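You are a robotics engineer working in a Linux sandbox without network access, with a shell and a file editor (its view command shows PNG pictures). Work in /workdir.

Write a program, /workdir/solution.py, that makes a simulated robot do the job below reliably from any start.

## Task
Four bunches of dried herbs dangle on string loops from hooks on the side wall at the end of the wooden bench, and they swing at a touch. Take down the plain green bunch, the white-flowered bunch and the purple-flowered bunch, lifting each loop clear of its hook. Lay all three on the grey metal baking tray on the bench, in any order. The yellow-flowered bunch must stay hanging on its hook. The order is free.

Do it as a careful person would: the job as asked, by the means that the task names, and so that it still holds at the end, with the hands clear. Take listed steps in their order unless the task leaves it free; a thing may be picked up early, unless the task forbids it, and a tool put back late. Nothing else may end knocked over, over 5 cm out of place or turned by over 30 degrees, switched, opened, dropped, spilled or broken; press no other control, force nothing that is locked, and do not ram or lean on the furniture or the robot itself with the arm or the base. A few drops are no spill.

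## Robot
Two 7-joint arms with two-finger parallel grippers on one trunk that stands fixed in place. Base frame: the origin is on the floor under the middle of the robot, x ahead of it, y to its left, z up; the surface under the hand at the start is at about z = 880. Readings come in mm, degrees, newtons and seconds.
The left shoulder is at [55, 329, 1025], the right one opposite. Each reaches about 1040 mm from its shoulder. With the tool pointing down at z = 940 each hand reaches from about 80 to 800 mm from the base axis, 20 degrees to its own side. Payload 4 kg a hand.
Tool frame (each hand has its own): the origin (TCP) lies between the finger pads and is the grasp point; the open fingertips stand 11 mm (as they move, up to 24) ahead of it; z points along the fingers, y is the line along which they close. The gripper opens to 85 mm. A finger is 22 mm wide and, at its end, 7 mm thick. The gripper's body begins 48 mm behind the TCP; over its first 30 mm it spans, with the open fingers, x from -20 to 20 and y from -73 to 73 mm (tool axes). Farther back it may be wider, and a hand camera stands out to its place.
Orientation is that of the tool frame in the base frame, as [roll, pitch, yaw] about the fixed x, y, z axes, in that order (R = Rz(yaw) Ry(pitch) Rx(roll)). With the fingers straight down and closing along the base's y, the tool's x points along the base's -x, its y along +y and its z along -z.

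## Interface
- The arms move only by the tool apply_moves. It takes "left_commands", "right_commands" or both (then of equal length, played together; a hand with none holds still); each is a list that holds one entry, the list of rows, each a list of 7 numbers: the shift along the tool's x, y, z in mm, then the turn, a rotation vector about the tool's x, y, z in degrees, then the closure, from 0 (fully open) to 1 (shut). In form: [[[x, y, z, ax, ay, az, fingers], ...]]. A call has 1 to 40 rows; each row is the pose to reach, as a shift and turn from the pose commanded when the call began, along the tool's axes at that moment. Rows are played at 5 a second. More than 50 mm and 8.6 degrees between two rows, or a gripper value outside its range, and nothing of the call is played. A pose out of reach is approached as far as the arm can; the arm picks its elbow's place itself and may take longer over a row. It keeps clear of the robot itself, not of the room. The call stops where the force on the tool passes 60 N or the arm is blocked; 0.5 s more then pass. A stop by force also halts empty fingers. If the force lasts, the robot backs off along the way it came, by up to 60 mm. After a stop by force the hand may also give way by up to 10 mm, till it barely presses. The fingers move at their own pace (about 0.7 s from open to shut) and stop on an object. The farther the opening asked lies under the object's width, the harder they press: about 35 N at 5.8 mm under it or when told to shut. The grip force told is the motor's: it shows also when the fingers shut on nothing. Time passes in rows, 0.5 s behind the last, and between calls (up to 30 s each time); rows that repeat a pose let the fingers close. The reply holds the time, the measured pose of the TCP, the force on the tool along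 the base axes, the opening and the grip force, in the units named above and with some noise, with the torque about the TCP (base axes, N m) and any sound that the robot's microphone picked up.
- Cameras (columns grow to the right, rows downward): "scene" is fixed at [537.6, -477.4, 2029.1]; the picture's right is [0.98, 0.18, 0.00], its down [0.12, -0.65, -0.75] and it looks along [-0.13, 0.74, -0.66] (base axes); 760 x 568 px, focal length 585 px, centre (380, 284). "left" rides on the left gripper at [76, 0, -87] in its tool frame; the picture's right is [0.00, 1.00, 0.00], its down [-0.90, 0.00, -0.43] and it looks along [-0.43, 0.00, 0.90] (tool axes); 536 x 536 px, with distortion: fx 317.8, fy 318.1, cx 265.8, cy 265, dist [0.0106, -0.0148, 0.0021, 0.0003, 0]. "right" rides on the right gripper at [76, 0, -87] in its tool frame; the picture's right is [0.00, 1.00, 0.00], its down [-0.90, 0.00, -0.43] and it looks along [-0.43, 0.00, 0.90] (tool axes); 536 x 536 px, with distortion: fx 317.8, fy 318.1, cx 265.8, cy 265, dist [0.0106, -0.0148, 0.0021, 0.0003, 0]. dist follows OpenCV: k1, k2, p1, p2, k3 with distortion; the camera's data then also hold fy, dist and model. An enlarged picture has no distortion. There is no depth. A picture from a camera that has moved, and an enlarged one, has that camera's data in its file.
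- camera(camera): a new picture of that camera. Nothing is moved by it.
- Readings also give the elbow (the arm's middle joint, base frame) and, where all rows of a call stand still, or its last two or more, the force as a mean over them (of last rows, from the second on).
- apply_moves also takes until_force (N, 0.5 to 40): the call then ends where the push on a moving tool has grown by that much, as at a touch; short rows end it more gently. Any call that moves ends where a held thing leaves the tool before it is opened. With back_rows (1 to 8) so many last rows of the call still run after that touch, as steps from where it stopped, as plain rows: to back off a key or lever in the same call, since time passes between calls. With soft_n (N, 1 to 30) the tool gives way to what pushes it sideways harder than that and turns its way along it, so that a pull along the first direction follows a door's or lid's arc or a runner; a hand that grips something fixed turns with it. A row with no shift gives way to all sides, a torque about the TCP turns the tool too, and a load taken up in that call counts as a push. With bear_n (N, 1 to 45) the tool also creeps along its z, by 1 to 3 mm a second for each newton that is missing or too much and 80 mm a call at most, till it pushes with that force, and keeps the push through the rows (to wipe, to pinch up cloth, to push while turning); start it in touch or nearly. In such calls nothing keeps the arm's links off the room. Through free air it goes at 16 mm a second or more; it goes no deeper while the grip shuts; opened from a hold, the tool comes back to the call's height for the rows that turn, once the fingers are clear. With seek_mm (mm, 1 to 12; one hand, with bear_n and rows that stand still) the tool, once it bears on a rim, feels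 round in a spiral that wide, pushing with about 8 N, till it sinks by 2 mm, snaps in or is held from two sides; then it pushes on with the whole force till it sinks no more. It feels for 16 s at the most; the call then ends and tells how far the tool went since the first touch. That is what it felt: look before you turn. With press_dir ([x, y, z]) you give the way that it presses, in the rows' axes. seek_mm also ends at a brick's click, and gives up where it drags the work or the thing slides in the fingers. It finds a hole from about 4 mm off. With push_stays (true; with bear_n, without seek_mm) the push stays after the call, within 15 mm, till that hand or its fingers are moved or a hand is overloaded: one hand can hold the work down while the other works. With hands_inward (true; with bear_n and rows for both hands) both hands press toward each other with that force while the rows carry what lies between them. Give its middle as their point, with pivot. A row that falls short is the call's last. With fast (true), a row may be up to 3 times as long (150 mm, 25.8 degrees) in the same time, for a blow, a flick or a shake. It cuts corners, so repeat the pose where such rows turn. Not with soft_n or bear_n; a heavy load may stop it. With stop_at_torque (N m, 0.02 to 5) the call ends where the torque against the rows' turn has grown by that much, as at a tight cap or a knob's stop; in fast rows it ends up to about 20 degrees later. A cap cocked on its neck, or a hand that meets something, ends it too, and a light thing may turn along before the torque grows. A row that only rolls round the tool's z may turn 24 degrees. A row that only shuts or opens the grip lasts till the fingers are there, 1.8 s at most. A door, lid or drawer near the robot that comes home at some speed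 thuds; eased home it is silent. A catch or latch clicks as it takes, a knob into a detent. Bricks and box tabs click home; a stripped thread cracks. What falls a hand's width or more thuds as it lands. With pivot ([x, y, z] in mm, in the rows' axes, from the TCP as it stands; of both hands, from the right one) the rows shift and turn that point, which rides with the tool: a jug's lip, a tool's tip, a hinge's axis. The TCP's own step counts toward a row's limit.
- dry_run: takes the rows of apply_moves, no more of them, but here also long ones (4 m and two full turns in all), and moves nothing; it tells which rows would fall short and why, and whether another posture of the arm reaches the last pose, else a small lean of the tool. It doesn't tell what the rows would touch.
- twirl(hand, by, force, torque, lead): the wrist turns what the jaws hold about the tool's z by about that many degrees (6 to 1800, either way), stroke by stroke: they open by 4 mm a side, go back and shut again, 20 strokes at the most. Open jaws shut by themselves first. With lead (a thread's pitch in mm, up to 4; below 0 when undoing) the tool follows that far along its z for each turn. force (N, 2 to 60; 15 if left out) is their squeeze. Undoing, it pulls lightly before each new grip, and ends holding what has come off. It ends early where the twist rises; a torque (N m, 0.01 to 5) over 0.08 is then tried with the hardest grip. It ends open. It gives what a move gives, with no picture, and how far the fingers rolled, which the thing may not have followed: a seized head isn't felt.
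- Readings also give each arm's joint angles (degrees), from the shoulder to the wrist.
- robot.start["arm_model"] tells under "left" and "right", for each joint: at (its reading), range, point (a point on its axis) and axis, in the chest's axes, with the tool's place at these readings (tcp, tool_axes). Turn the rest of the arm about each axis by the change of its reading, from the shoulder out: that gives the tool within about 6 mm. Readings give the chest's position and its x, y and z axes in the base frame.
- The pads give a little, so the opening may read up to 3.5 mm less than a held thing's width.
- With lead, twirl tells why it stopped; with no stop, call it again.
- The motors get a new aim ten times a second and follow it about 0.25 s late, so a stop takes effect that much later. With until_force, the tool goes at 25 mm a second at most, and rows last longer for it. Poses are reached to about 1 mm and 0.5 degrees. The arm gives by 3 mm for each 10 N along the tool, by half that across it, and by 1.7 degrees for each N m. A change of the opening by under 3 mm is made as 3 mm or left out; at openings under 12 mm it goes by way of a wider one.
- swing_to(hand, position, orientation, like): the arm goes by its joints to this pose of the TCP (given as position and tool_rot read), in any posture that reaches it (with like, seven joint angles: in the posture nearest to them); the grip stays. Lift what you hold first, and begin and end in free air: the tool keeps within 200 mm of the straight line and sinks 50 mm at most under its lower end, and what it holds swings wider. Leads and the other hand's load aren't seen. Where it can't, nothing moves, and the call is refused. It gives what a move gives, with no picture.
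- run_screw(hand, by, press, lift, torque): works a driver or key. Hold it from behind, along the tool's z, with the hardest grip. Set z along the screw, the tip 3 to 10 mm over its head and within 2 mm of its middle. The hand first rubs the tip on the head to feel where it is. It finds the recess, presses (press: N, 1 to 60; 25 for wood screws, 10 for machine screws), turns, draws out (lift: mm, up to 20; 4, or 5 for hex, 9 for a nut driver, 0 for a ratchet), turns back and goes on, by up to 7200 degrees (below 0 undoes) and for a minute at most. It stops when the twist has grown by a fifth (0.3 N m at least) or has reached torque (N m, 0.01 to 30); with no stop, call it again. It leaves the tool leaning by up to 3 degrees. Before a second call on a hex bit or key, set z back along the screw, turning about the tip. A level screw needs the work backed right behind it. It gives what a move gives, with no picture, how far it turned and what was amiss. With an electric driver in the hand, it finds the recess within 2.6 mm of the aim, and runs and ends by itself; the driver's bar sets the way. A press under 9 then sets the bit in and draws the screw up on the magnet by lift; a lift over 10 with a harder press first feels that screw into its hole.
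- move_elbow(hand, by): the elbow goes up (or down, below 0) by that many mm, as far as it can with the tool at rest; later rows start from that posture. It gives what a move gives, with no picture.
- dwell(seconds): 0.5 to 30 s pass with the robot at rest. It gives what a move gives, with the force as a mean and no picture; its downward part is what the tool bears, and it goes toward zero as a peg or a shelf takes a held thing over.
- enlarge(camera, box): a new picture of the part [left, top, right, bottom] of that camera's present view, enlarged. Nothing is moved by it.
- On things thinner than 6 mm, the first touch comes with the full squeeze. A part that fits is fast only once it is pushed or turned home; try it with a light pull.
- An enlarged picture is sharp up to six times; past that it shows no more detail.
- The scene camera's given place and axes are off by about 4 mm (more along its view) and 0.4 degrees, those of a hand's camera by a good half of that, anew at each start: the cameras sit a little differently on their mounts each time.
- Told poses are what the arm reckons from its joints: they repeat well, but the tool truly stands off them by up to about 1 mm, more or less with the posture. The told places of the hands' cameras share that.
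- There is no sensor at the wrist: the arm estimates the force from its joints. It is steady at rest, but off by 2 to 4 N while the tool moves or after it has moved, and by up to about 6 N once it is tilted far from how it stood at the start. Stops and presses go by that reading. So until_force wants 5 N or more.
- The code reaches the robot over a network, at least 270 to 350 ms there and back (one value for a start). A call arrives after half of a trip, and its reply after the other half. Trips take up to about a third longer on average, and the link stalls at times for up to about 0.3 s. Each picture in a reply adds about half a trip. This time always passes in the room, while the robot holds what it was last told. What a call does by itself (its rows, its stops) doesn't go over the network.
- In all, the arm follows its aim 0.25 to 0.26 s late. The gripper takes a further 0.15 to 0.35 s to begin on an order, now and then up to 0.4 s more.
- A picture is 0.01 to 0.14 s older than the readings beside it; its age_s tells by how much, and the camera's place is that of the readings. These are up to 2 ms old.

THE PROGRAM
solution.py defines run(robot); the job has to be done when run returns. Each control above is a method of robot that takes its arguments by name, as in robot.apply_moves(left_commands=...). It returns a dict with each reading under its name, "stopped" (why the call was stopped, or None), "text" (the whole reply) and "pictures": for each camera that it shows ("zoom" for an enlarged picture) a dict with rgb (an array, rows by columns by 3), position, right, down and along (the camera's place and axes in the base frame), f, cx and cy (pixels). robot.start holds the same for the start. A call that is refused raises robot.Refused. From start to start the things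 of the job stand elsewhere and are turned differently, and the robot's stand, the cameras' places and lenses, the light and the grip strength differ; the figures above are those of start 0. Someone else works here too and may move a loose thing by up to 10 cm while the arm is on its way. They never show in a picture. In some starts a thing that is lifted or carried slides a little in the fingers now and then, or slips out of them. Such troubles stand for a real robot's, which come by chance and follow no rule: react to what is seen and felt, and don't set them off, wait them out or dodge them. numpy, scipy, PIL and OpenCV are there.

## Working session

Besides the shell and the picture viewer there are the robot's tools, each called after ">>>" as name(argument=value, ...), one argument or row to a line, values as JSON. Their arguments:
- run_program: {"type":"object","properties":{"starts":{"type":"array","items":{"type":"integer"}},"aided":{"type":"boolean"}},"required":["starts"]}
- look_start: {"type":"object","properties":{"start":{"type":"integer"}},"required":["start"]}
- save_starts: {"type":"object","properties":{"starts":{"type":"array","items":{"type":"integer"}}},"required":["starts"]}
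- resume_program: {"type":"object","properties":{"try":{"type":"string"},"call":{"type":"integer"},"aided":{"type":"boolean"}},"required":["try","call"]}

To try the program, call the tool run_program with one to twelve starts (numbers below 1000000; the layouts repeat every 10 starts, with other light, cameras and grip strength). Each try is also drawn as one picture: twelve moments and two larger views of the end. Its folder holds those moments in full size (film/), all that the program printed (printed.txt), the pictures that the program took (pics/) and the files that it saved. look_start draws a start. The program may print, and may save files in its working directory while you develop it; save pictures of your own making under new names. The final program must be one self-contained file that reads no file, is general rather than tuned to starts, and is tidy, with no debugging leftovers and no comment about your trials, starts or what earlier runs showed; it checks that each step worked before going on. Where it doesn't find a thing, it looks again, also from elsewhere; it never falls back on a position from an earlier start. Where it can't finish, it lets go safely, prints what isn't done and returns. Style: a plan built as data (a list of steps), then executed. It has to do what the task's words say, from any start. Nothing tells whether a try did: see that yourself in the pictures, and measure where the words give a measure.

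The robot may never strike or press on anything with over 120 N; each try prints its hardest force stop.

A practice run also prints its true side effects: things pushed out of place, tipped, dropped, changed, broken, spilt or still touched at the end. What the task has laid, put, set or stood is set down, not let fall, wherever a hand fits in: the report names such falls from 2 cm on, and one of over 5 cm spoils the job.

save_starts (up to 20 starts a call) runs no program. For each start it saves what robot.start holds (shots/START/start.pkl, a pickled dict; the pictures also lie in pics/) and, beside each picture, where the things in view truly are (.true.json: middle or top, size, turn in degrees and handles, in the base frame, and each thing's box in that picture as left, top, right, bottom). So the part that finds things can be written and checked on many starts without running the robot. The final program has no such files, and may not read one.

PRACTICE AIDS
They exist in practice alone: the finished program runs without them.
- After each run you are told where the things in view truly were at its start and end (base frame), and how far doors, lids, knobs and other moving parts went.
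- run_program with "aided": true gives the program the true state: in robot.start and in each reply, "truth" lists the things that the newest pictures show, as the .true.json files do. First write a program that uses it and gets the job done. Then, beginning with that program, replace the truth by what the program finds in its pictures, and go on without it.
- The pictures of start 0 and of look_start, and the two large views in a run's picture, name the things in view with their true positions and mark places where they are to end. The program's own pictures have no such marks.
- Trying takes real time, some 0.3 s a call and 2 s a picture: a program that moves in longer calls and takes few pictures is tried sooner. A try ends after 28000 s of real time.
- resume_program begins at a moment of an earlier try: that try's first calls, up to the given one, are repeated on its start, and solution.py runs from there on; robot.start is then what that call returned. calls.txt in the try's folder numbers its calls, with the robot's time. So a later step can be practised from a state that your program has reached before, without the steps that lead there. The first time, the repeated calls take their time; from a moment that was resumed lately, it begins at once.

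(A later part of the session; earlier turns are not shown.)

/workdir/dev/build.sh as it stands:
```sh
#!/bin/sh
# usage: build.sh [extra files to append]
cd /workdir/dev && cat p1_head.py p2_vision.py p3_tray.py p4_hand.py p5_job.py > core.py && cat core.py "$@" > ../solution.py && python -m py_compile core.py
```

```bash
cd /workdir/dev && cat p3_tray.py p4_hand.py
```

```text
# ---------------------------------------------------------------- finding the tray

def rim_evidence(inside, outside):
    """0 to 1: how much two colours look like the tray's rim and what lies beyond it."""
    to_wood = np.tanh(np.maximum(warmth(outside) - warmth(inside), 0) / 0.35)
    to_shade = np.tanh(np.maximum(inside[..., 2] - outside[..., 2], 0) / 0.6)
    return 0.6 * to_wood + 0.4 * to_shade


def rim_support(picture, tray, reach=2.0):
    """Rim evidence along both ends and both sides, a row for each; NaN where it is hidden."""
    spread = np.linspace(-0.85, 0.85, 30)
    edge = np.repeat([-1.0, 1.0], len(spread))
    spread, flat = np.tile(spread, 2), np.zeros(len(edge))
    gap = np.array([[-reach], [reach]])
    points = tray.point(np.r_[edge, spread] * TRAY_HALF[0] + np.r_[edge, flat] * gap,
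                        np.r_[spread, edge] * TRAY_HALF[1] + np.r_[flat, edge] * gap)
    return rim_evidence(*picture.sample(points)).reshape(4, -1)


def tray_score(picture, tray, reach=2.0):
    """Rim in view counts by its evidence, hidden rim a little, and wood inside against it."""
    rim = np.nan_to_num(rim_support(picture, tray, reach), nan=0.15).mean()
    grid = np.linspace(-0.9, 0.9, 12)
    floor = tray.point(*np.meshgrid(grid * TRAY_HALF[0], grid * TRAY_HALF[1]))
    wood = np.nan_to_num(woodiness(picture.sample(floor), picture.wood)).mean()
    return float(rim - 0.4 * wood)


def woodiness(colours, wood):
    return np.clip((warmth(colours) - wood + 0.35) / 0.2, 0, 1)


def rough_trays(picture, around, radius, yaws):
    """For each yaw, the best place of the tray within `radius` of `around`; best first."""
    pitch = 3.0
    count = int((radius + np.linalg.norm(TRAY_HALF) + 20) / pitch)
    grid = np.arange(-count, count + 1) * pitch
    middle = np.array([around[0], around[1], TRAY_RIM_Z])
    top = picture.patch(middle, X, grid, Y, grid)
    long, wide = (int(round(half / pitch)) for half in TRAY_HALF)
    found = []
    for yaw in yaws:
        image = turned_image(top, yaw)
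        wood = np.float32(np.nan_to_num(woodiness(image, picture.wood)))
        score = -0.4 * cv2.blur(wood, (2 * wide - 7, 2 * long - 7))
        for axis, half, window in ((0, long, (2 * wide - 13, 1)), (1, wide, (1, 2 * long - 13))):
            for out in (-1, 1):
                evidence = rim_evidence(np.roll(image, out, axis), np.roll(image, -out, axis))
                score += np.roll(cv2.blur(np.nan_to_num(evidence, nan=0.15), window), -out * half, axis) / 4
        score[np.hypot(grid[:, None], grid[None, :]) > radius] = -1
        row, column = np.unravel_index(np.argmax(score), score.shape)
        found.append((score[row, column], Tray(Tray(middle, yaw).point(grid[row], grid[column]), yaw)))
    return [tray for _, tray in sorted(found, key=lambda each: -each[0])]


def fit_tray(picture, rough):
    def placed(offset):
        return Tray(rough.point(offset[0], offset[1]), rough.yaw + offset[2])

    for reach in (5.0, 2.0):
        offset, score = climb(lambda trial: tray_score(picture, placed(trial), reach), [reach, reach, reach / 3])
        rough = placed(offset)
    return score, rough


def is_tray(picture, tray):
    """True if an end and a side of the rim are plain to see, and the rest agrees."""
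    support = rim_support(picture, tray, 3.0)
    plain = (np.nan_to_num(support) > 0.35).mean(axis=1)
    return min(plain[:2].sum(), plain[2:].sum()) > 0.35 and np.nanmean(support) > 0.35


def find_tray(picture, like, radius, turn):
    """The tray within this distance and this turn of `like`, or None."""
    trials = rough_trays(picture, like.centre, radius, like.yaw + np.arange(-turn, turn, 3.0))[:4]
    _, tray = max((fit_tray(picture, rough) for rough in trials), key=lambda each: each[0])
    return tray if is_tray(picture, tray) else None


def tray_is_at(picture, tray):
    support = rim_support(picture, tray, 6.0)
    return np.isfinite(support).any() and np.nanmean(support) > 0.4


def find_machines(pictures):
    """Balls that fill the space over the painted feet of the machines on the bench."""
    xs, ys = np.arange(400.0, 900.0, 5.0), np.arange(0.0, 850.0, 5.0)
    painted = np.zeros((len(xs), len(ys)), bool)
    for picture in pictures:
        top = picture.patch(TRAY_RIM_Z * Z, X, xs, Y, ys)
        redness = top[..., 0] - top[..., 1]
        painted |= (redness > 0.65) | ((redness < -0.08) & (warmth(top) < picture.wood - 0.8))
    feet = cv2.morphologyEx(np.uint8(painted), cv2.MORPH_OPEN, np.ones((3, 3)))
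    feet = cv2.erode(cv2.dilate(feet, np.ones((21, 21))), np.ones((35, 35)))
    return np.array([[xs[4 * row], ys[4 * column], BENCH_Z + height, 20.0]
                     for row, column in np.argwhere(feet[::4, ::4])
                     for height in range(20, 400, 30)]).reshape(-1, 4)


# ---------------------------------------------------------------- the hand

OPEN = 85.0
NARROWEST = 12.0
FIRM_GRIP = 17.0  # newtons; dried stems do not stand a hard grip
TOUCH = 8.0  # newtons

# Joint angles. At the hooks the elbow is turned away from the wall.
VIEWING_POSTURE = (-90, -28, -92, 90, 60, 94, -92)
REACHING_POSTURE = (-80, -25, -85, 98, 62, 94, -93)
DOWNWARD_POSTURE = (-25, 0, -10, 73, 10, 103, -75)
WRIST_MIDDLE = 15.0  # the facing of the downward hand from which it can turn half round either way

# Balls (x, y, z, radius) in the tool frame that fill the fingers, the wrist and the camera.
HAND_BALLS = np.array([[0, 28, 8, 9], [0, -28, 8, 9], [0, 36, -22, 17], [0, -36, -22, 17],
                       [0, 45, -60, 26], [0, -45, -60, 26], [0, 0, -100, 45], [0, 0, -150, 47],
                       [0, 0, -200, 47], [0, 0, -255, 50], [0, 0, -309, 62],
                       [78, 0, -95, 34], [58, 25, -162, 30], [58, -25, -162, 30]], float)

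# How a bunch sits in the hand: the grip's distance from the tie, how far the stems lie ahead
# of the TCP, and the angle by which the head stands ahead of the fingers.
Hold = namedtuple("Hold", "along depth cant")


def room_along(path, balls, wall_y):
    """For each ball of the hand, its least gap to the balls, the wall and the bench on the path."""
    centres = np.array([each.position + HAND_BALLS[:, :3] @ each.axes.T
                        for each in [path[0], *along_path(path, 25, 15)]])
    to_balls = (cdist(centres.reshape(-1, 3), balls[:, :3]) - balls[:, 3]).min(axis=1, initial=1e3)
    gaps = [to_balls.reshape(centres.shape[:2]), wall_y - centres[..., 1], centres[..., 2] - BENCH_Z]
    return np.min(gaps, axis=(0, 1)) - HAND_BALLS[:, 3]


def crowding(room):
    """Zero where the hand has ample room; grows quickly as it has less."""
    return float((np.maximum(np.minimum(HAND_BALLS[:, 3], 32) - room, 0) ** 2).sum() / 30)


class Hand:
    """The left hand. It keeps the way out of wherever it has gone."""

    def __init__(self, robot):
        self.robot = robot
        self.reading = robot.start
        self.opening = OPEN
        self.hold = None
        self.way_out = []

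    @property
    def pose(self):
        turn = Rotation.from_euler("xyz", self.reading["left_tool_rot"], degrees=True)
        return Pose(np.array(self.reading["left_position"], float), turn.as_matrix())

    def rows(self, poses):
        """The poses as rows, with turns that run on smoothly past 180 degrees."""
        now, rows, last = self.pose, [], np.zeros(3)
        for each in poses:
            turn = Rotation.from_matrix(now.axes.T @ each.axes).as_rotvec(degrees=True)
            last = turn if np.linalg.norm(turn - last) < 180 else turn - 360 * unit(turn)
            rows.append(np.r_[now.axes.T @ (each.position - now.position), last, 1 - self.opening / OPEN].tolist())
        return [rows]

    def went_through(self, reading):
        """Take in the reply to a move; True if nothing stopped it."""
        self.reading = reading
        if self.hold and "left the tool" in (reading["stopped"] or ""):
            self.hold = None
            raise Trouble("the bunch slipped out of the fingers")
        return not reading["stopped"]

    def play(self, poses, **options):
        return self.went_through(self.robot.apply_moves(left_commands=self.rows(poses), **options))

    def attempt(self, *path, step=35.0, **options):
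        """Go through these poses; True if nothing stopped the hand."""
        poses = along_path([self.pose, *path], step, 7.0)
        for first in range(0, len(poses), 24):
            if not self.play(along_path([self.pose, *poses[first:first + 24]], 45.0, 8.0), **options):
                return False
        return True

    def move(self, *path, within=40.0, **options):
        if not self.attempt(*path, **options):
            raise Trouble(f"the hand was {self.reading['stopped']}")
        if apart(self.pose, path[-1]) > within:
            raise Trouble("the arm does not reach")

    def reaches(self, *path):
        poses = along_path([self.pose, *path], 150.0, 30.0)
        return "fall short" not in self.robot.dry_run(left_commands=self.rows(poses))["text"]

    def swing(self, target, posture):
        """Go to a pose in free air and take up about this posture of the arm."""
        turn = Rotation.from_matrix(target.axes).as_euler("xyz", degrees=True)
        try:
            if not self.went_through(self.robot.swing_to(hand="left", position=target.position.tolist(),
                                                         orientation=turn.tolist(), like=list(posture))):
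                raise Trouble(f"the arm was {self.reading['stopped']}")
        except self.robot.Refused:
            self.move(target)

    def untwist(self):
        """With the hand at rest, turn the upper arm so that no joint meets its end on the way down."""
        if abs(self.reading["left_joint angles"][2] - DOWNWARD_POSTURE[2]) > 35:
            self.swing(self.pose, DOWNWARD_POSTURE)

    def leave(self):
        """Follow what is left of the way out."""
        if self.way_out:
            way, now = [self.way_out[0], *along_path(self.way_out, 30.0, 6.0)], self.pose
            nearest = int(np.argmin([apart(now, each) for each in way]))
            self.move(*way[min(nearest + 1, len(way) - 1):], within=np.inf)
            self.way_out = []

    def look(self, view=None):
        if view:
            self.move(view, within=np.inf)
        return Picture(self.robot.camera(camera="left")["pictures"]["left"], self.opening < OPEN)

    def set_opening(self, width):
        self.opening = float(np.clip(width, NARROWEST, OPEN))
        self.play([self.pose] * 2)

    def grip(self, hold, first_opening):
        self.set_opening(first_opening)
        self.hold = hold
        self.firm_up()

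    def firm_up(self):
        """Close in small steps until the grip is firm, also after the tapering stems have slid."""
        while self.reading["left_gripper_force"] < FIRM_GRIP and self.opening > NARROWEST + 3:
            self.set_opening(self.opening - 3.1)
        if self.reading["left_gripper_force"] < 3:
            self.hold = None
            raise Trouble("there is no bunch in the fingers")

    def release(self, width):
        self.hold = None
        self.set_opening(width)
```

```bash
cd /workdir/dev && cat p5_job.py
```

```text
# ---------------------------------------------------------------- what is known, and the ways to go

SLOTS = (0, -1, 1)  # places on the tray, side by side: the middle one first
SLOT_SPACING = 84.0  # between the heads
SLOT_FAN = 7.0  # the ties lie closer together than the heads
SLOT_HEAD = 146.0  # from the middle of the tray

HOOK_HOLD = Hold(along=3.0, depth=6.0, cant=0.0)
UNHOOK_LIFT = 29.0  # brings the widest part of the loop level with the hook's tip

LANE_X = 370.0  # the hand travels over the front part of the bench, clear of the machines
HOME = pose([LANE_X, 360, 1220], raised=10)
HOOK_VIEWS = [pose([420, 350, 1340]), pose([320, 350, 1340]), pose([380, 400, 1430], raised=95),
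              pose([320, 430, 1360], facing=100), pose([450, 430, 1360], facing=80)]
# Beside the lane, back from the hooks, height over the bench, facing, raised.
BENCH_VIEWS = [(0, 290, 410, 90, 22), (100, 300, 380, 90, 22), (100, 530, 380, 90, 15), (-10, 540, 380, 90, 15),
               (-30, 420, 400, 85, 55), (90, 420, 400, 95, 55), (70, 250, 370, 90, 55), (-30, 250, 370, 80, 55),
               (0, 560, 400, 85, 50), (100, 560, 400, 95, 50), (100, 420, 350, 0, 25), (100, 280, 350, 0, 25)]


@dataclass
class Job:
    hand: Hand
    row_y: float = None  # of the hanging ties
    hanging: dict = field(default_factory=dict)
    taken_down: set = field(default_factory=set)
    tray: Tray = None
    loose: list = field(default_factory=list)  # bunches on the tray or the bench
    machines: np.ndarray = field(default_factory=lambda: np.empty((0, 4)))
    slot: int = 0
    tries: Counter = field(default_factory=Counter)
    failed_grasps: list = field(default_factory=list)

    def obstacles(self, bunches):
        return np.vstack([self.machines, *(bunch.balls() for bunch in bunches)])

    def to_take(self):
        return [name for name in WANTED if name in self.hanging and self.tries[name] < 4]

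    def missing(self):
        """How many of the wanted bunches were seen neither on a hook nor below."""
        return sum(name not in self.hanging for name in WANTED) - len(self.loose)

    def hub(self):
        """The pose in free air from which the whole tray is in view."""
        x, y, _ = self.tray.centre
        return pose([np.clip(x, LANE_X - 30, LANE_X + 50), np.clip(y - 25, self.row_y - 420, self.row_y - 200),
                     BENCH_Z + 350], raised=10)

    def bench_views(self):
        return [pose([LANE_X + aside, self.row_y - back, BENCH_Z + height], facing, raised)
                for aside, back, height, facing, raised in BENCH_VIEWS]

    def slot_place(self, slot):
        axis = heading(self.tray.yaw - slot * SLOT_FAN)
        tie = self.tray.point(-SLOT_HEAD, slot * SLOT_SPACING) + TIE_TO_HEAD * axis
        return Bunch(np.r_[tie[:2], TRAY_FLOOR_Z + TIE_RADIUS], axis)

    def is_on_tray(self, bunch):
        return (min(self.tray.margin(bunch.tie), self.tray.margin(bunch.point(200))) > 18
                and bunch.tie[2] < TRAY_FLOOR_Z + 45)

    def slot_of(self, bunch):
        for slot in SLOTS:
            misses = (self.slot_place(slot).point([0, 200]) - bunch.point([0, 200]))[:, :2]
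            if np.linalg.norm(misses, axis=1).max() < 36 and self.is_on_tray(bunch):
                return slot
        return None

    def free_slots(self):
        return [slot for slot in SLOTS if slot not in map(self.slot_of, self.loose)]

    def ground(self, point):
        """The height of the bench, the rim or the tray's floor under a point."""
        margin = self.tray.margin(point)
        return BENCH_Z if margin < -5 else TRAY_RIM_Z if margin < 18 else TRAY_FLOOR_Z


def jar_fence(row_y):
    """Balls that keep the hand from the far part of the bench, where glass jars stand."""
    return np.array([[x, row_y - 720, BENCH_Z + height, 40.0]
                     for x in range(200, 800, 30) for height in range(20, 120, 30)])


def way_from_hook(job, grasp):
    """Straight off the wall, then low over the bench, and tipping down to the hub."""
    sideways = np.clip(LANE_X + 30 - grasp.position[0], -70, 70)
    return [grasp, shifted(grasp, -55 * Y), shifted(grasp, sideways * X - 125 * Y - 60 * Z),
            pose([LANE_X + 30, job.row_y - 185, BENCH_Z + 365], raised=70), job.hub()]


def way_from_slot(job, slot, hold, hanging):
    """The least crowded way up from a slot (down, low, near and high poses), and its cost."""
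    place = job.slot_place(slot)
    facing = bearing(place.axis)
    down = place.point(hold.along)
    down[2] = TRAY_FLOOR_Z + max(26.0, bunch_radius(hold.along) + hold.depth)
    low, near = down + 45 * Z - 7 * place.axis, down + 90 * Z - 24 * place.axis
    high = np.array([down[0], min(down[1], job.row_y - 190), BENCH_Z + 270])
    balls, options = job.obstacles(hanging), []
    for lean in range(0, 25, 6):
        way = [pose(spot, facing, max(-4 - hold.cant, -16) + lean) for spot in (down, low, near, high)]
        options.append((way, crowding(room_along(way, balls, job.row_y + TIE_TO_WALL)) + 0.5 * lean))
    return min(options, key=lambda option: option[1])


def arrange(job):
    """The order of the hanging bunches and of the free slots that leaves the hand the most room.

    A bunch that is in the hand gets the first slot.
    """
    @functools.lru_cache(maxsize=None)
    def cost(slot, gone):
        hanging = [bunch for name, bunch in job.hanging.items() if name not in gone]
        return way_from_slot(job, slot, HOOK_HOLD if gone else job.hand.hold, hanging)[1]

    def total(option):
        names, slots = option
        stages = [frozenset(names[:count]) for count in range(0 if job.hand.hold else 1, len(names) + 1)]
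        return round(sum(map(cost, slots, stages)) / 3) + 10 * job.tries[slots[0]]

    return min(itertools.product(itertools.permutations(job.to_take()),
                                 itertools.permutations(job.free_slots() or SLOTS)), key=total)


def grasp_opening(hold):
    return min(2 * bunch_radius(hold.along) + 24, OPEN)


def stray_grasp(job, bunch, along, roll, cant, skew):
    """A grasp across the stems with the fingertips just clear of the ground, and its hold."""
    toward = -Z if abs(bunch.axis[2]) < 0.7 else Y
    square = unit(toward - bunch.axis * (toward @ bunch.axis))
    x, z = turned_axes(bunch.axis, Rotation.from_rotvec(bunch.axis * roll, degrees=True).apply(square), cant)
    axes = np.column_stack([*turned_axes(x, np.cross(z, x), skew), z])
    spot, radius = bunch.point(along), bunch_radius(along)
    tips = [spot + axes @ [edge, side * out, ahead] for edge in (-11, 11) for side in (-1, 1)
            for out, ahead in ((radius + 5, 23), (radius + 19, 21))]
    too_low = max(job.ground(tip) + 2 - tip[2] for tip in tips)
    depth = max(6.0, too_low / max(-z[2], 0.1))
    return Pose(spot - depth * z, axes), Hold(along, depth, cant)


def ways_to_stray(job, bunch):
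    """Holds for a bunch that has gone astray, each with its way out to the hub; best first."""
    balls = job.obstacles([each for each in [*job.hanging.values(), *job.loose] if each is not bunch])
    pivot = np.array([LANE_X, job.row_y - 310, BENCH_Z + 320])

    def turning(facing):
        return pose(pivot + 70 * heading(facing), facing, 0)

    options = []
    for along, roll, cant, skew in itertools.product((3, 35, 70, 105), (0, -15, 15, -30, 30, -55, 55),
                                                     (-40, -24, -8, 10, 28), (0, -18, 18)):
        grasp, hold = stray_grasp(job, bunch, along, roll, cant, skew)
        if hold.depth > 18:
            continue
        facing = wrap(bearing(grasp.axes[:, 1]) - 90 - WRIST_MIDDLE) + WRIST_MIDDLE
        way = [grasp, shifted(grasp, -100 * grasp.axes[:, 2]), turning(facing)]
        room = room_along(way, balls, job.row_y + TIE_TO_WALL)
        if room.min() > -3:
            turns = [turning(each) for each in np.linspace(facing, 90, int(abs(facing - 90) / 30) + 2)[1:]]
            awkward = 0.15 * along + 0.2 * abs(roll) + 0.1 * abs(cant + 8) + abs(skew) + 20 * grasp.axes[2, 2]
            failed = sum(apart(grasp, other) < 70 for other in job.failed_grasps)
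            options.append((crowding(room) + awkward + 25 * failed, hold, way + turns + [job.hub()]))
    return [(hold, way) for _, hold, way in sorted(options, key=lambda option: option[0])]


# ---------------------------------------------------------------- steps

def leave_start(job):
    """Draw back from the wall before turning."""
    start = job.hand.pose
    job.hand.move(shifted(start, min(540 - start.position[1], 0) * Y), HOME)


def survey_hooks(job):
    """Find and name what hangs, from as many places as it takes to see all that should be there."""
    job.hand.swing(HOOK_VIEWS[0], VIEWING_POSTURE)
    pictures, sightings, found = [], [], {}
    for view in HOOK_VIEWS:
        pictures.append(job.hand.look(view))
        sightings += sight_upright(pictures[-1])
        found = name_bunches(pictures, [each for each in triangulate(sightings) if each.hangs()], job.hanging)
        if set(found) | job.taken_down == set(HEAD_COLOURS):
            break
    job.hanging = found
    job.taken_down -= set(found)
    if found:
        job.row_y = job.row_y or float(np.median([bunch.tie[1] for bunch in found.values()]))
    elif job.row_y is None:
        raise Trouble("no bunch is seen on the hooks")


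def locate_tray(job):
    """Find the tray from the hub, or else from all over the bench; returns the hub's picture."""
    hand = job.hand
    anywhere = Tray(np.array([LANE_X, job.row_y - 350, TRAY_RIM_Z]), 45.0)
    for view in job.bench_views():
        if job.tray:
            picture = hand.look(job.hub())
            tray = find_tray(picture, job.tray, 150, 36 if hand.hold else 90)
            if tray:
                job.tray = tray
                hand.untwist()
                return picture
        job.tray = find_tray(hand.look(view), anywhere, 380, 90) or job.tray
    raise Trouble("the tray is not seen")


def look_at_tray(job):
    """Locate the tray and the bunches that lie in its slots; returns the ties seen from the hub."""
    sightings = sight_lying(locate_tray(job))
    level = job.slot_place(0).tie
    by_slot = {job.slot_of(bunch): bunch
               for bunch in (Bunch(on_plane(each, level, Z), each.axis) for each in reversed(sightings))}
    job.loose = [bunch for slot, bunch in by_slot.items() if slot is not None]
    return sightings


def survey_bench(job):
    """Look at the tray, and search the bench for any bunch that is neither on it nor on a hook."""
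    sightings, pictures = look_at_tray(job), []
    laid = job.loose
    if job.missing() <= 0:
        return
    for view in job.bench_views():
        pictures.append(job.hand.look(view))
        sightings += sight_any(pictures[-1])
        found = [each for each in triangulate(sightings) if each.tie[2] > BENCH_Z - 15 and not each.hangs()]
        job.loose = found + [each for each in laid
                             if all(np.linalg.norm((each.tie - other.tie)[:2]) > 20 for other in found)]
        if len(pictures) >= 4 and job.missing() <= 0:
            break
    job.machines = np.vstack([find_machines(pictures), jar_fence(job.row_y)])
    job.hand.move(job.hub())
    job.hand.untwist()


def steady_sight(job, bunch):
    """The bunch as seen from close by, once it is at rest."""
    for _ in range(6):
        seen = resight(job.hand.look(), bunch)
        if seen is None:
            break
        if np.linalg.norm(seen.tie - bunch.tie) < 5:
            return seen
        bunch = seen
        job.hand.robot.dwell(seconds=1.3)
    raise Trouble("the bunch is not seen at rest in its place")


def take_hold(job, name):
    """Grip a hanging bunch by its tie."""
    hand = job.hand
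    job.tries[name] += 1

    def grasp(bunch):
        return pose(bunch.point(HOOK_HOLD.along) - HOOK_HOLD.depth * Y)

    rough = grasp(job.hanging[name])
    hand.swing(pose([LANE_X - 40, job.row_y - 260, rough.position[2] - 15]), REACHING_POSTURE)
    hand.way_out = way_from_hook(job, rough)
    hand.move(shifted(rough, -170 * Y), shifted(rough, -100 * Y))
    hand.move(grasp(steady_sight(job, job.hanging[name])), step=15, within=12)
    hand.grip(HOOK_HOLD, 2 * bunch_radius(HOOK_HOLD.along) - 6.3)


def unhook(job, name):
    """Lift the loop over the hook's tip and draw it off; hang it back if it catches."""
    hand = job.hand
    gripped = hand.pose
    way = way_from_hook(job, pose(gripped.position + UNHOOK_LIFT * Z))
    hand.move(way[0], step=6)
    hand.firm_up()
    if not hand.attempt(*way[1:3], step=5, until_force=TOUCH):
        hand.move(way[0], step=8)
        hand.attempt(gripped, step=5, until_force=TOUCH)
        hand.release(OPEN)
        raise Trouble("the loop caught on its hook")
    hand.way_out = way
    hand.firm_up()
    del job.hanging[name]
    job.taken_down.add(name)


def pick_up(job, bunch):
    """Grip a bunch that has gone astray, and lift it."""
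    hand = job.hand
    job.tries["strays"] += 1
    reachable = (each for each in ways_to_stray(job, bunch)[:40] if hand.reaches(*reversed(each[1])))
    hold, way = next(reachable, (None, None))
    if hold is None:
        raise Trouble("the hand cannot get at the fallen bunch")
    job.failed_grasps.append(way[0])
    hand.way_out = way
    hand.move(*reversed(way[2:]))
    hand.move(way[1], step=10, until_force=1.5 * TOUCH)
    seen = resight(hand.look(), bunch) or bunch
    side = way[0].axes[:, 1]
    grasp = shifted(way[0], side * ((seen.tie - bunch.tie) @ side))
    hand.set_opening(grasp_opening(hold))
    hand.attempt(grasp, step=5, until_force=TOUCH)
    if apart(hand.pose, grasp) > 10:
        raise Trouble("something is in the way of the fingers")
    hand.grip(hold, 2 * bunch_radius(hold.along))
    hand.move(shifted(grasp, 12 * Z), way[1], step=10)
    hand.firm_up()
    job.failed_grasps.pop()
    job.loose.remove(bunch)


def carry_to_hub(job):
    job.hand.leave()
    job.hand.firm_up()


def bring_over_slot(job):
    """Come down over the best free slot, making sure on the way that the tray stays put."""
    hand = job.hand
    for attempt in range(4):
        before = job.tray
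        locate_tray(job)
        job.slot = arrange(job)[1][0]
        way, _ = way_from_slot(job, job.slot, hand.hold, job.hanging.values())
        hand.way_out = way + [job.hub()]
        near, high = way[2:]
        hand.move(high, shifted(near, (high.position - near.position) / 2), step=25)
        if tray_is_at(hand.look(), job.tray) or (attempt and job.tray.offset_from(before) < 10):
            return
        carry_to_hub(job)
    raise Trouble("the tray does not stay in one place")


def lay_down(job):
    """Lower the bunch until it lies on the tray, let go and withdraw."""
    hand = job.hand
    down, low, near = hand.way_out[:3]
    hand.attempt(near, low, down, step=5, until_force=TOUCH)
    if hand.pose.position[2] > down.position[2] + 20:
        job.tries[job.slot] += 1
        raise Trouble("the hand does not get down to the tray")
    hand.release(grasp_opening(hand.hold))
    withdraw(job)


def check_laid(job):
    count = len(job.loose) + 1
    look_at_tray(job)
    if len(job.loose) < count:
        raise Trouble("a bunch is not seen in its place on the tray")


def withdraw(job):
    """Get back to free air; with empty fingers, loosen them first and end with them open."""
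    hand = job.hand
    if not hand.hold and hand.opening < grasp_opening(HOOK_HOLD):
        hand.release(grasp_opening(HOOK_HOLD))
    hand.leave()
    if not hand.hold:
        hand.release(OPEN)


def let_go(job):
    """Set a bunch that is still held down on whatever is below the hub."""
    hand = job.hand
    if hand.hold:
        above = pose(hand.pose.position, raised=0)
        hand.attempt(above, pose([*above.position[:2], BENCH_Z + 26], raised=0), step=5, until_force=TOUCH)
        hand.release(grasp_opening(hand.hold))
        hand.move(above)


# ---------------------------------------------------------------- the plan

Step = namedtuple("Step", "action arguments", defaults=[()])

SURVEY = [Step(survey_hooks), Step(survey_bench)]
LAY = [Step(carry_to_hub), Step(bring_over_slot), Step(lay_down), Step(check_laid)]
FINISH = [Step(withdraw), Step(let_go)]
MOST_PLANS = 24


def make_plan(job):
    """The steps for what the last survey shows is left to do; empty if there is nothing."""
    strays = [bunch for bunch in job.loose if job.slot_of(bunch) is None]
    if not job.to_take() and all(map(job.is_on_tray, strays)):
        return []
    if strays and job.tries["strays"] < 6:
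        topmost = max(strays, key=lambda bunch: bunch.point(100)[2])
        return [Step(pick_up, (topmost,)), *LAY, Step(survey_bench)]
    plan = []
    for name in arrange(job)[0]:
        plan += [Step(take_hold, (name,)), Step(unhook, (name,)), *LAY]
    return plan and plan + SURVEY


def recovery_plan(job):
    return [*LAY, *SURVEY] if job.hand.hold else [Step(withdraw), *SURVEY]


def execute(job, plan):
    """Run the steps in order; stop and return False at the first that does not work."""
    for step in plan:
        try:
            step.action(job, *step.arguments)
        except (Trouble, job.hand.robot.Refused) as trouble:
            print(f"{step.action.__name__}: {trouble}")
            return False
    return True


def left_undone(job):
    undone = [f"the {name} bunch still hangs" for name in WANTED if name in job.hanging]
    laid = sum(map(job.is_on_tray, job.loose))
    if laid < len(WANTED):
        undone.append(f"only {laid} of {len(WANTED)} bunches are seen on the tray")
    if STAYS not in job.hanging:
        undone.append(f"the {STAYS} bunch is not seen on its hook")
    return undone


def run(robot):
    warnings.filterwarnings("ignore", message="Gimbal lock")
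    job = Job(Hand(robot))
    plan = [Step(leave_start), *SURVEY]
    for _ in range(MOST_PLANS):
        plan = make_plan(job) if execute(job, plan) else recovery_plan(job)
        if not plan:
            break
    execute(job, FINISH)
    undone = left_undone(job)
    print("Not done: " + "; ".join(undone) if undone
          else f"Done: three bunches lie on the tray and the {STAYS} one still hangs.")
```

```bash
cd /workdir/dev && cat wrap.py drop.py show.py util.py rep.py && ./build.sh wrap.py && ls /workdir/runs | tail -5
```

```text
# ======== development wrapper
import pickle, time, traceback
_run = run
_f = open('log.txt', 'w')
def log(*a):
    _f.write(' '.join(map(str, a)) + '\n'); _f.flush()
class Spy:
    def __init__(s, r): s.r = r; s.start = r.start; s.Refused = r.Refused; s.rec = []; s.T = {}; s.step = ''; s.last = r.start; s.job=None
    def __getattr__(s, name):
        def call(**kw):
            t = getattr(s.r, name)(**kw)
            for o in t.get('truth', []): s.T[o['name'].replace('dried ', '').replace(' bunch', '').replace('baking ', '')] = o
            if name == 'camera':
                s.rec.append(dict(name=s.step, pic=t['pictures'][kw['camera']], truth=dict(s.T), width=s.last['left_grip_width']))
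                log('   pic', len(s.rec) - 1, *[f"{k}:{np.int_(s.T[k]['handles'][0]).tolist()}/{bearing(np.subtract(s.T[k]['handles'][0],s.T[k]['centre'])):.0f}/{s.T[k]['tilt']}" for k in ('mint', 'yarrow', 'oregano') if k in s.T and s.T[k]['handles'][0][2]<1350], *([s.T['tray']['centre'][:2], s.T['tray']['yaw']] if 'tray' in s.T else []))
            elif name == 'dry_run': log('   dry', t['text'][:110])
            else:
                s.last = t
                log('  ', name[:5], t['time'], np.int_(np.round(t['left_position'])).tolist(), 'F', np.int_(t['left_contact_force']).tolist(), 'w', t['left_grip_width'], t['left_gripper_force'], 'q', np.int_(t['left_joint angles']).tolist(), np.int_(t['left_elbow']).tolist(), (t['stopped'] or '')[:70], *[l for l in t['text'].split('\n') if l.startswith('heard')])
            return t
        return call
_execute = execute
def execute(job, plan):
    for step in plan:
        job.hand.robot.step = step.action.__name__; t0=time.process_time()
        log(step.action.__name__, step.arguments)
        ok = _execute(job, [step])
        if step.action.__name__ in ('survey_hooks',): log('   =>', {k: b.tie.round().tolist() for k, b in job.hanging.items()})
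        if step.action.__name__ in ('survey_bench', 'check_laid', 'bring_over_slot') and job.tray: log('   =>', job.tray.centre[:2].round(), round(job.tray.yaw), 'slot', job.slot, [(b.tie.round().tolist(), b.axis.round(2).tolist(), job.slot_of(b)) for b in job.loose], 'cpu', round(time.process_time()-t0,1))
        if not ok: log('   FAILED'); return False
    return True
def run(robot):
    spy = Spy(robot)
    try: _run(spy)
    finally: pickle.dump(spy.rec, open('rec.pkl', 'wb'))


# ======== practice harness: lets go of a bunch somewhere on its way, to exercise the recovery
_Spy = Spy
class Spy(_Spy):
    def __init__(s, r):
        super().__init__(r)
        s.rng = np.random.default_rng(int(abs(r.start['pictures']['scene']['position'][0]) * 10) + SEED)
        s.left = None; s.armed = False; s.count = 0
    def apply_moves(s, **kw):
        call = super().__getattr__('apply_moves')
        rows = np.array(kw['left_commands'][0])
        if s.step == 'take_hold': s.armed = True
        if s.step == 'unhook' and s.armed:
            s.armed = False; s.count += 1
            s.left = s.rng.uniform(*(SPAN if s.last['left_position'][0] > 255 else (max(SPAN[0], 270), max(SPAN[1], 300)))) if s.count <= 3 else None
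        if s.step == 'lay_down': s.left = None
        if s.left is not None and s.step in ('unhook', 'carry_to_hub', 'bring_over_slot'):
            d = np.cumsum(np.linalg.norm(np.diff(np.vstack([np.zeros(3), rows[:, :3]]), axis=0), axis=1))
            if d[-1] < s.left: s.left -= d[-1]
            else:
                k = int(np.searchsorted(d, s.left)); s.left = None
                rows = np.vstack([rows[:k + 1], rows[k], rows[k]]); rows[max(k - 2, 0):, 6] = 0.45
                log('   DROP'); t = call(left_commands=[rows.tolist()]); t['stopped'] = 'the held thing left the tool'
                return t
        return call(**kw)
SEED = 0; SPAN = (70, 520)
import sys,re
for d in sys.argv[1:]:
    L=open(f'/workdir/runs/{d}/log.txt').read().split('\n'); print('==',d); step='';pic=''
    for l in L:
        if l and not l.startswith(' '): step=l.split(' ')[0]; 
        if l.startswith('   pic'): pic=l
        sq=lambda x: re.sub(r'\.0\b','',x.strip()).replace(', ',',')
        if 'DROP' in l or 'FAILED' in l: print(step,l.strip())
        elif '=>' in l and step=='survey_bench' and ':[' in pic: print('  T',sq(pic)); print('  S',sq(l))
        elif 'stopped' in l: print('  ',step,sq(l)[:170])
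        elif l.startswith('pick_up'): print('pick_up')
import pickle, json, numpy as np, cv2
from PIL import Image
def load(s):
    d=pickle.load(open(f'/workdir/shots/{s}/start.pkl','rb'))
    t=json.load(open(f'/workdir/shots/{s}/pics/000_scene.true.json'))['things']
    return d,{o['name']:o for o in t}
def off(s):
    return np.array(load(s)[1]['dried tansy bunch']['centre'])-np.array([580,780,1295.])
def ray(p,u,v):
    K=np.array([[p['f'],0,p['cx']],[0,p.get('fy',p['f']),p['cy']],[0,0,1.]])
    x,y=cv2.undistortPoints(np.array([[[u,v]]],float),K,np.array(p.get('dist',np.zeros(5)),float))[0,0]
    d=np.array(p['along'])+x*np.array(p['right'])+y*np.array(p['down'])
    return np.array(p['position'],float),d/np.linalg.norm(d)
def tri(rays):
    A=np.zeros((3,3));b=np.zeros(3)
    for o,d in rays:
        M=np.eye(3)-np.outer(d,d);A+=M;b+=M@o
    X=np.linalg.solve(A,b)
    return X.round(1),[round(float(np.linalg.norm(np.cross(X-o,d))),1) for o,d in rays]
def sray(s,u,v):
    o,d=ray(load(s)[0]['pictures']['scene'],u,v); return o-off(s),d
def onplane(r,ax,val):
    o,d=r; return (o+d*(val-o[ax])/d[ax]).round(1)
def loadpic(path):
    p=json.load(open(path.replace('.png','.json')))
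    p['rgb']=np.array(Image.open(path).convert('RGB'))
    for k in ('position','right','down','along'): p[k]=np.array(p[k])
    return p
def proj(p,P):
    P=np.asarray(P,float); d=P-np.array(p['position'])
    z=d@np.array(p['along']); x=d@np.array(p['right'])/z; y=d@np.array(p['down'])/z
    if 'dist' in p:
        k1,k2,p1,p2,k3=p['dist']; r2=x*x+y*y; g=1+k1*r2+k2*r2*r2+k3*r2**3
        x,y=x*g+2*p1*x*y+p2*(r2+2*x*x), y*g+p1*(r2+2*y*y)+2*p2*x*y
    return np.stack([p['f']*x+p['cx'],p.get('fy',p['f'])*y+p['cy']],-1)
def top(p,z=885,x0=100,x1=900,y0=-100,y1=900,res=2.5):
    xs=np.arange(x0,x1,res); ys=np.arange(y1,y0,-res)
    X,Y=np.meshgrid(xs,ys); uv=proj(p,np.stack([X,Y,np.full_like(X,z)],-1)).astype(np.float32)
    return cv2.remap(np.ascontiguousarray(p['rgb']),uv[...,0],uv[...,1],cv2.INTER_LINEAR)
import glob
def recs(pat='00[45]'):
    for f in sorted(glob.glob(f'/workdir/runs/{pat}_start*/rec.pkl')):
        yield f.split('/')[-2],pickle.load(open(f,'rb'))
def samp(p,P):
    uv=proj(p,P).astype(np.float32)
    return cv2.remap(np.ascontiguousarray(p['rgb']).astype(np.float32),uv[...,0],uv[...,1],cv2.INTER_LINEAR,borderValue=(np.nan,)*3)
def rep(f,*pairs):
    s=open(f).read()
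    for a,b in zip(pairs[::2],pairs[1::2]):
        assert s.count(a)==1,(f,a,s.count(a))
        s=s.replace(a,b)
    open(f,'w').write(s)
008_start7
008_start9
009_start1
009_start3
009_start9
```

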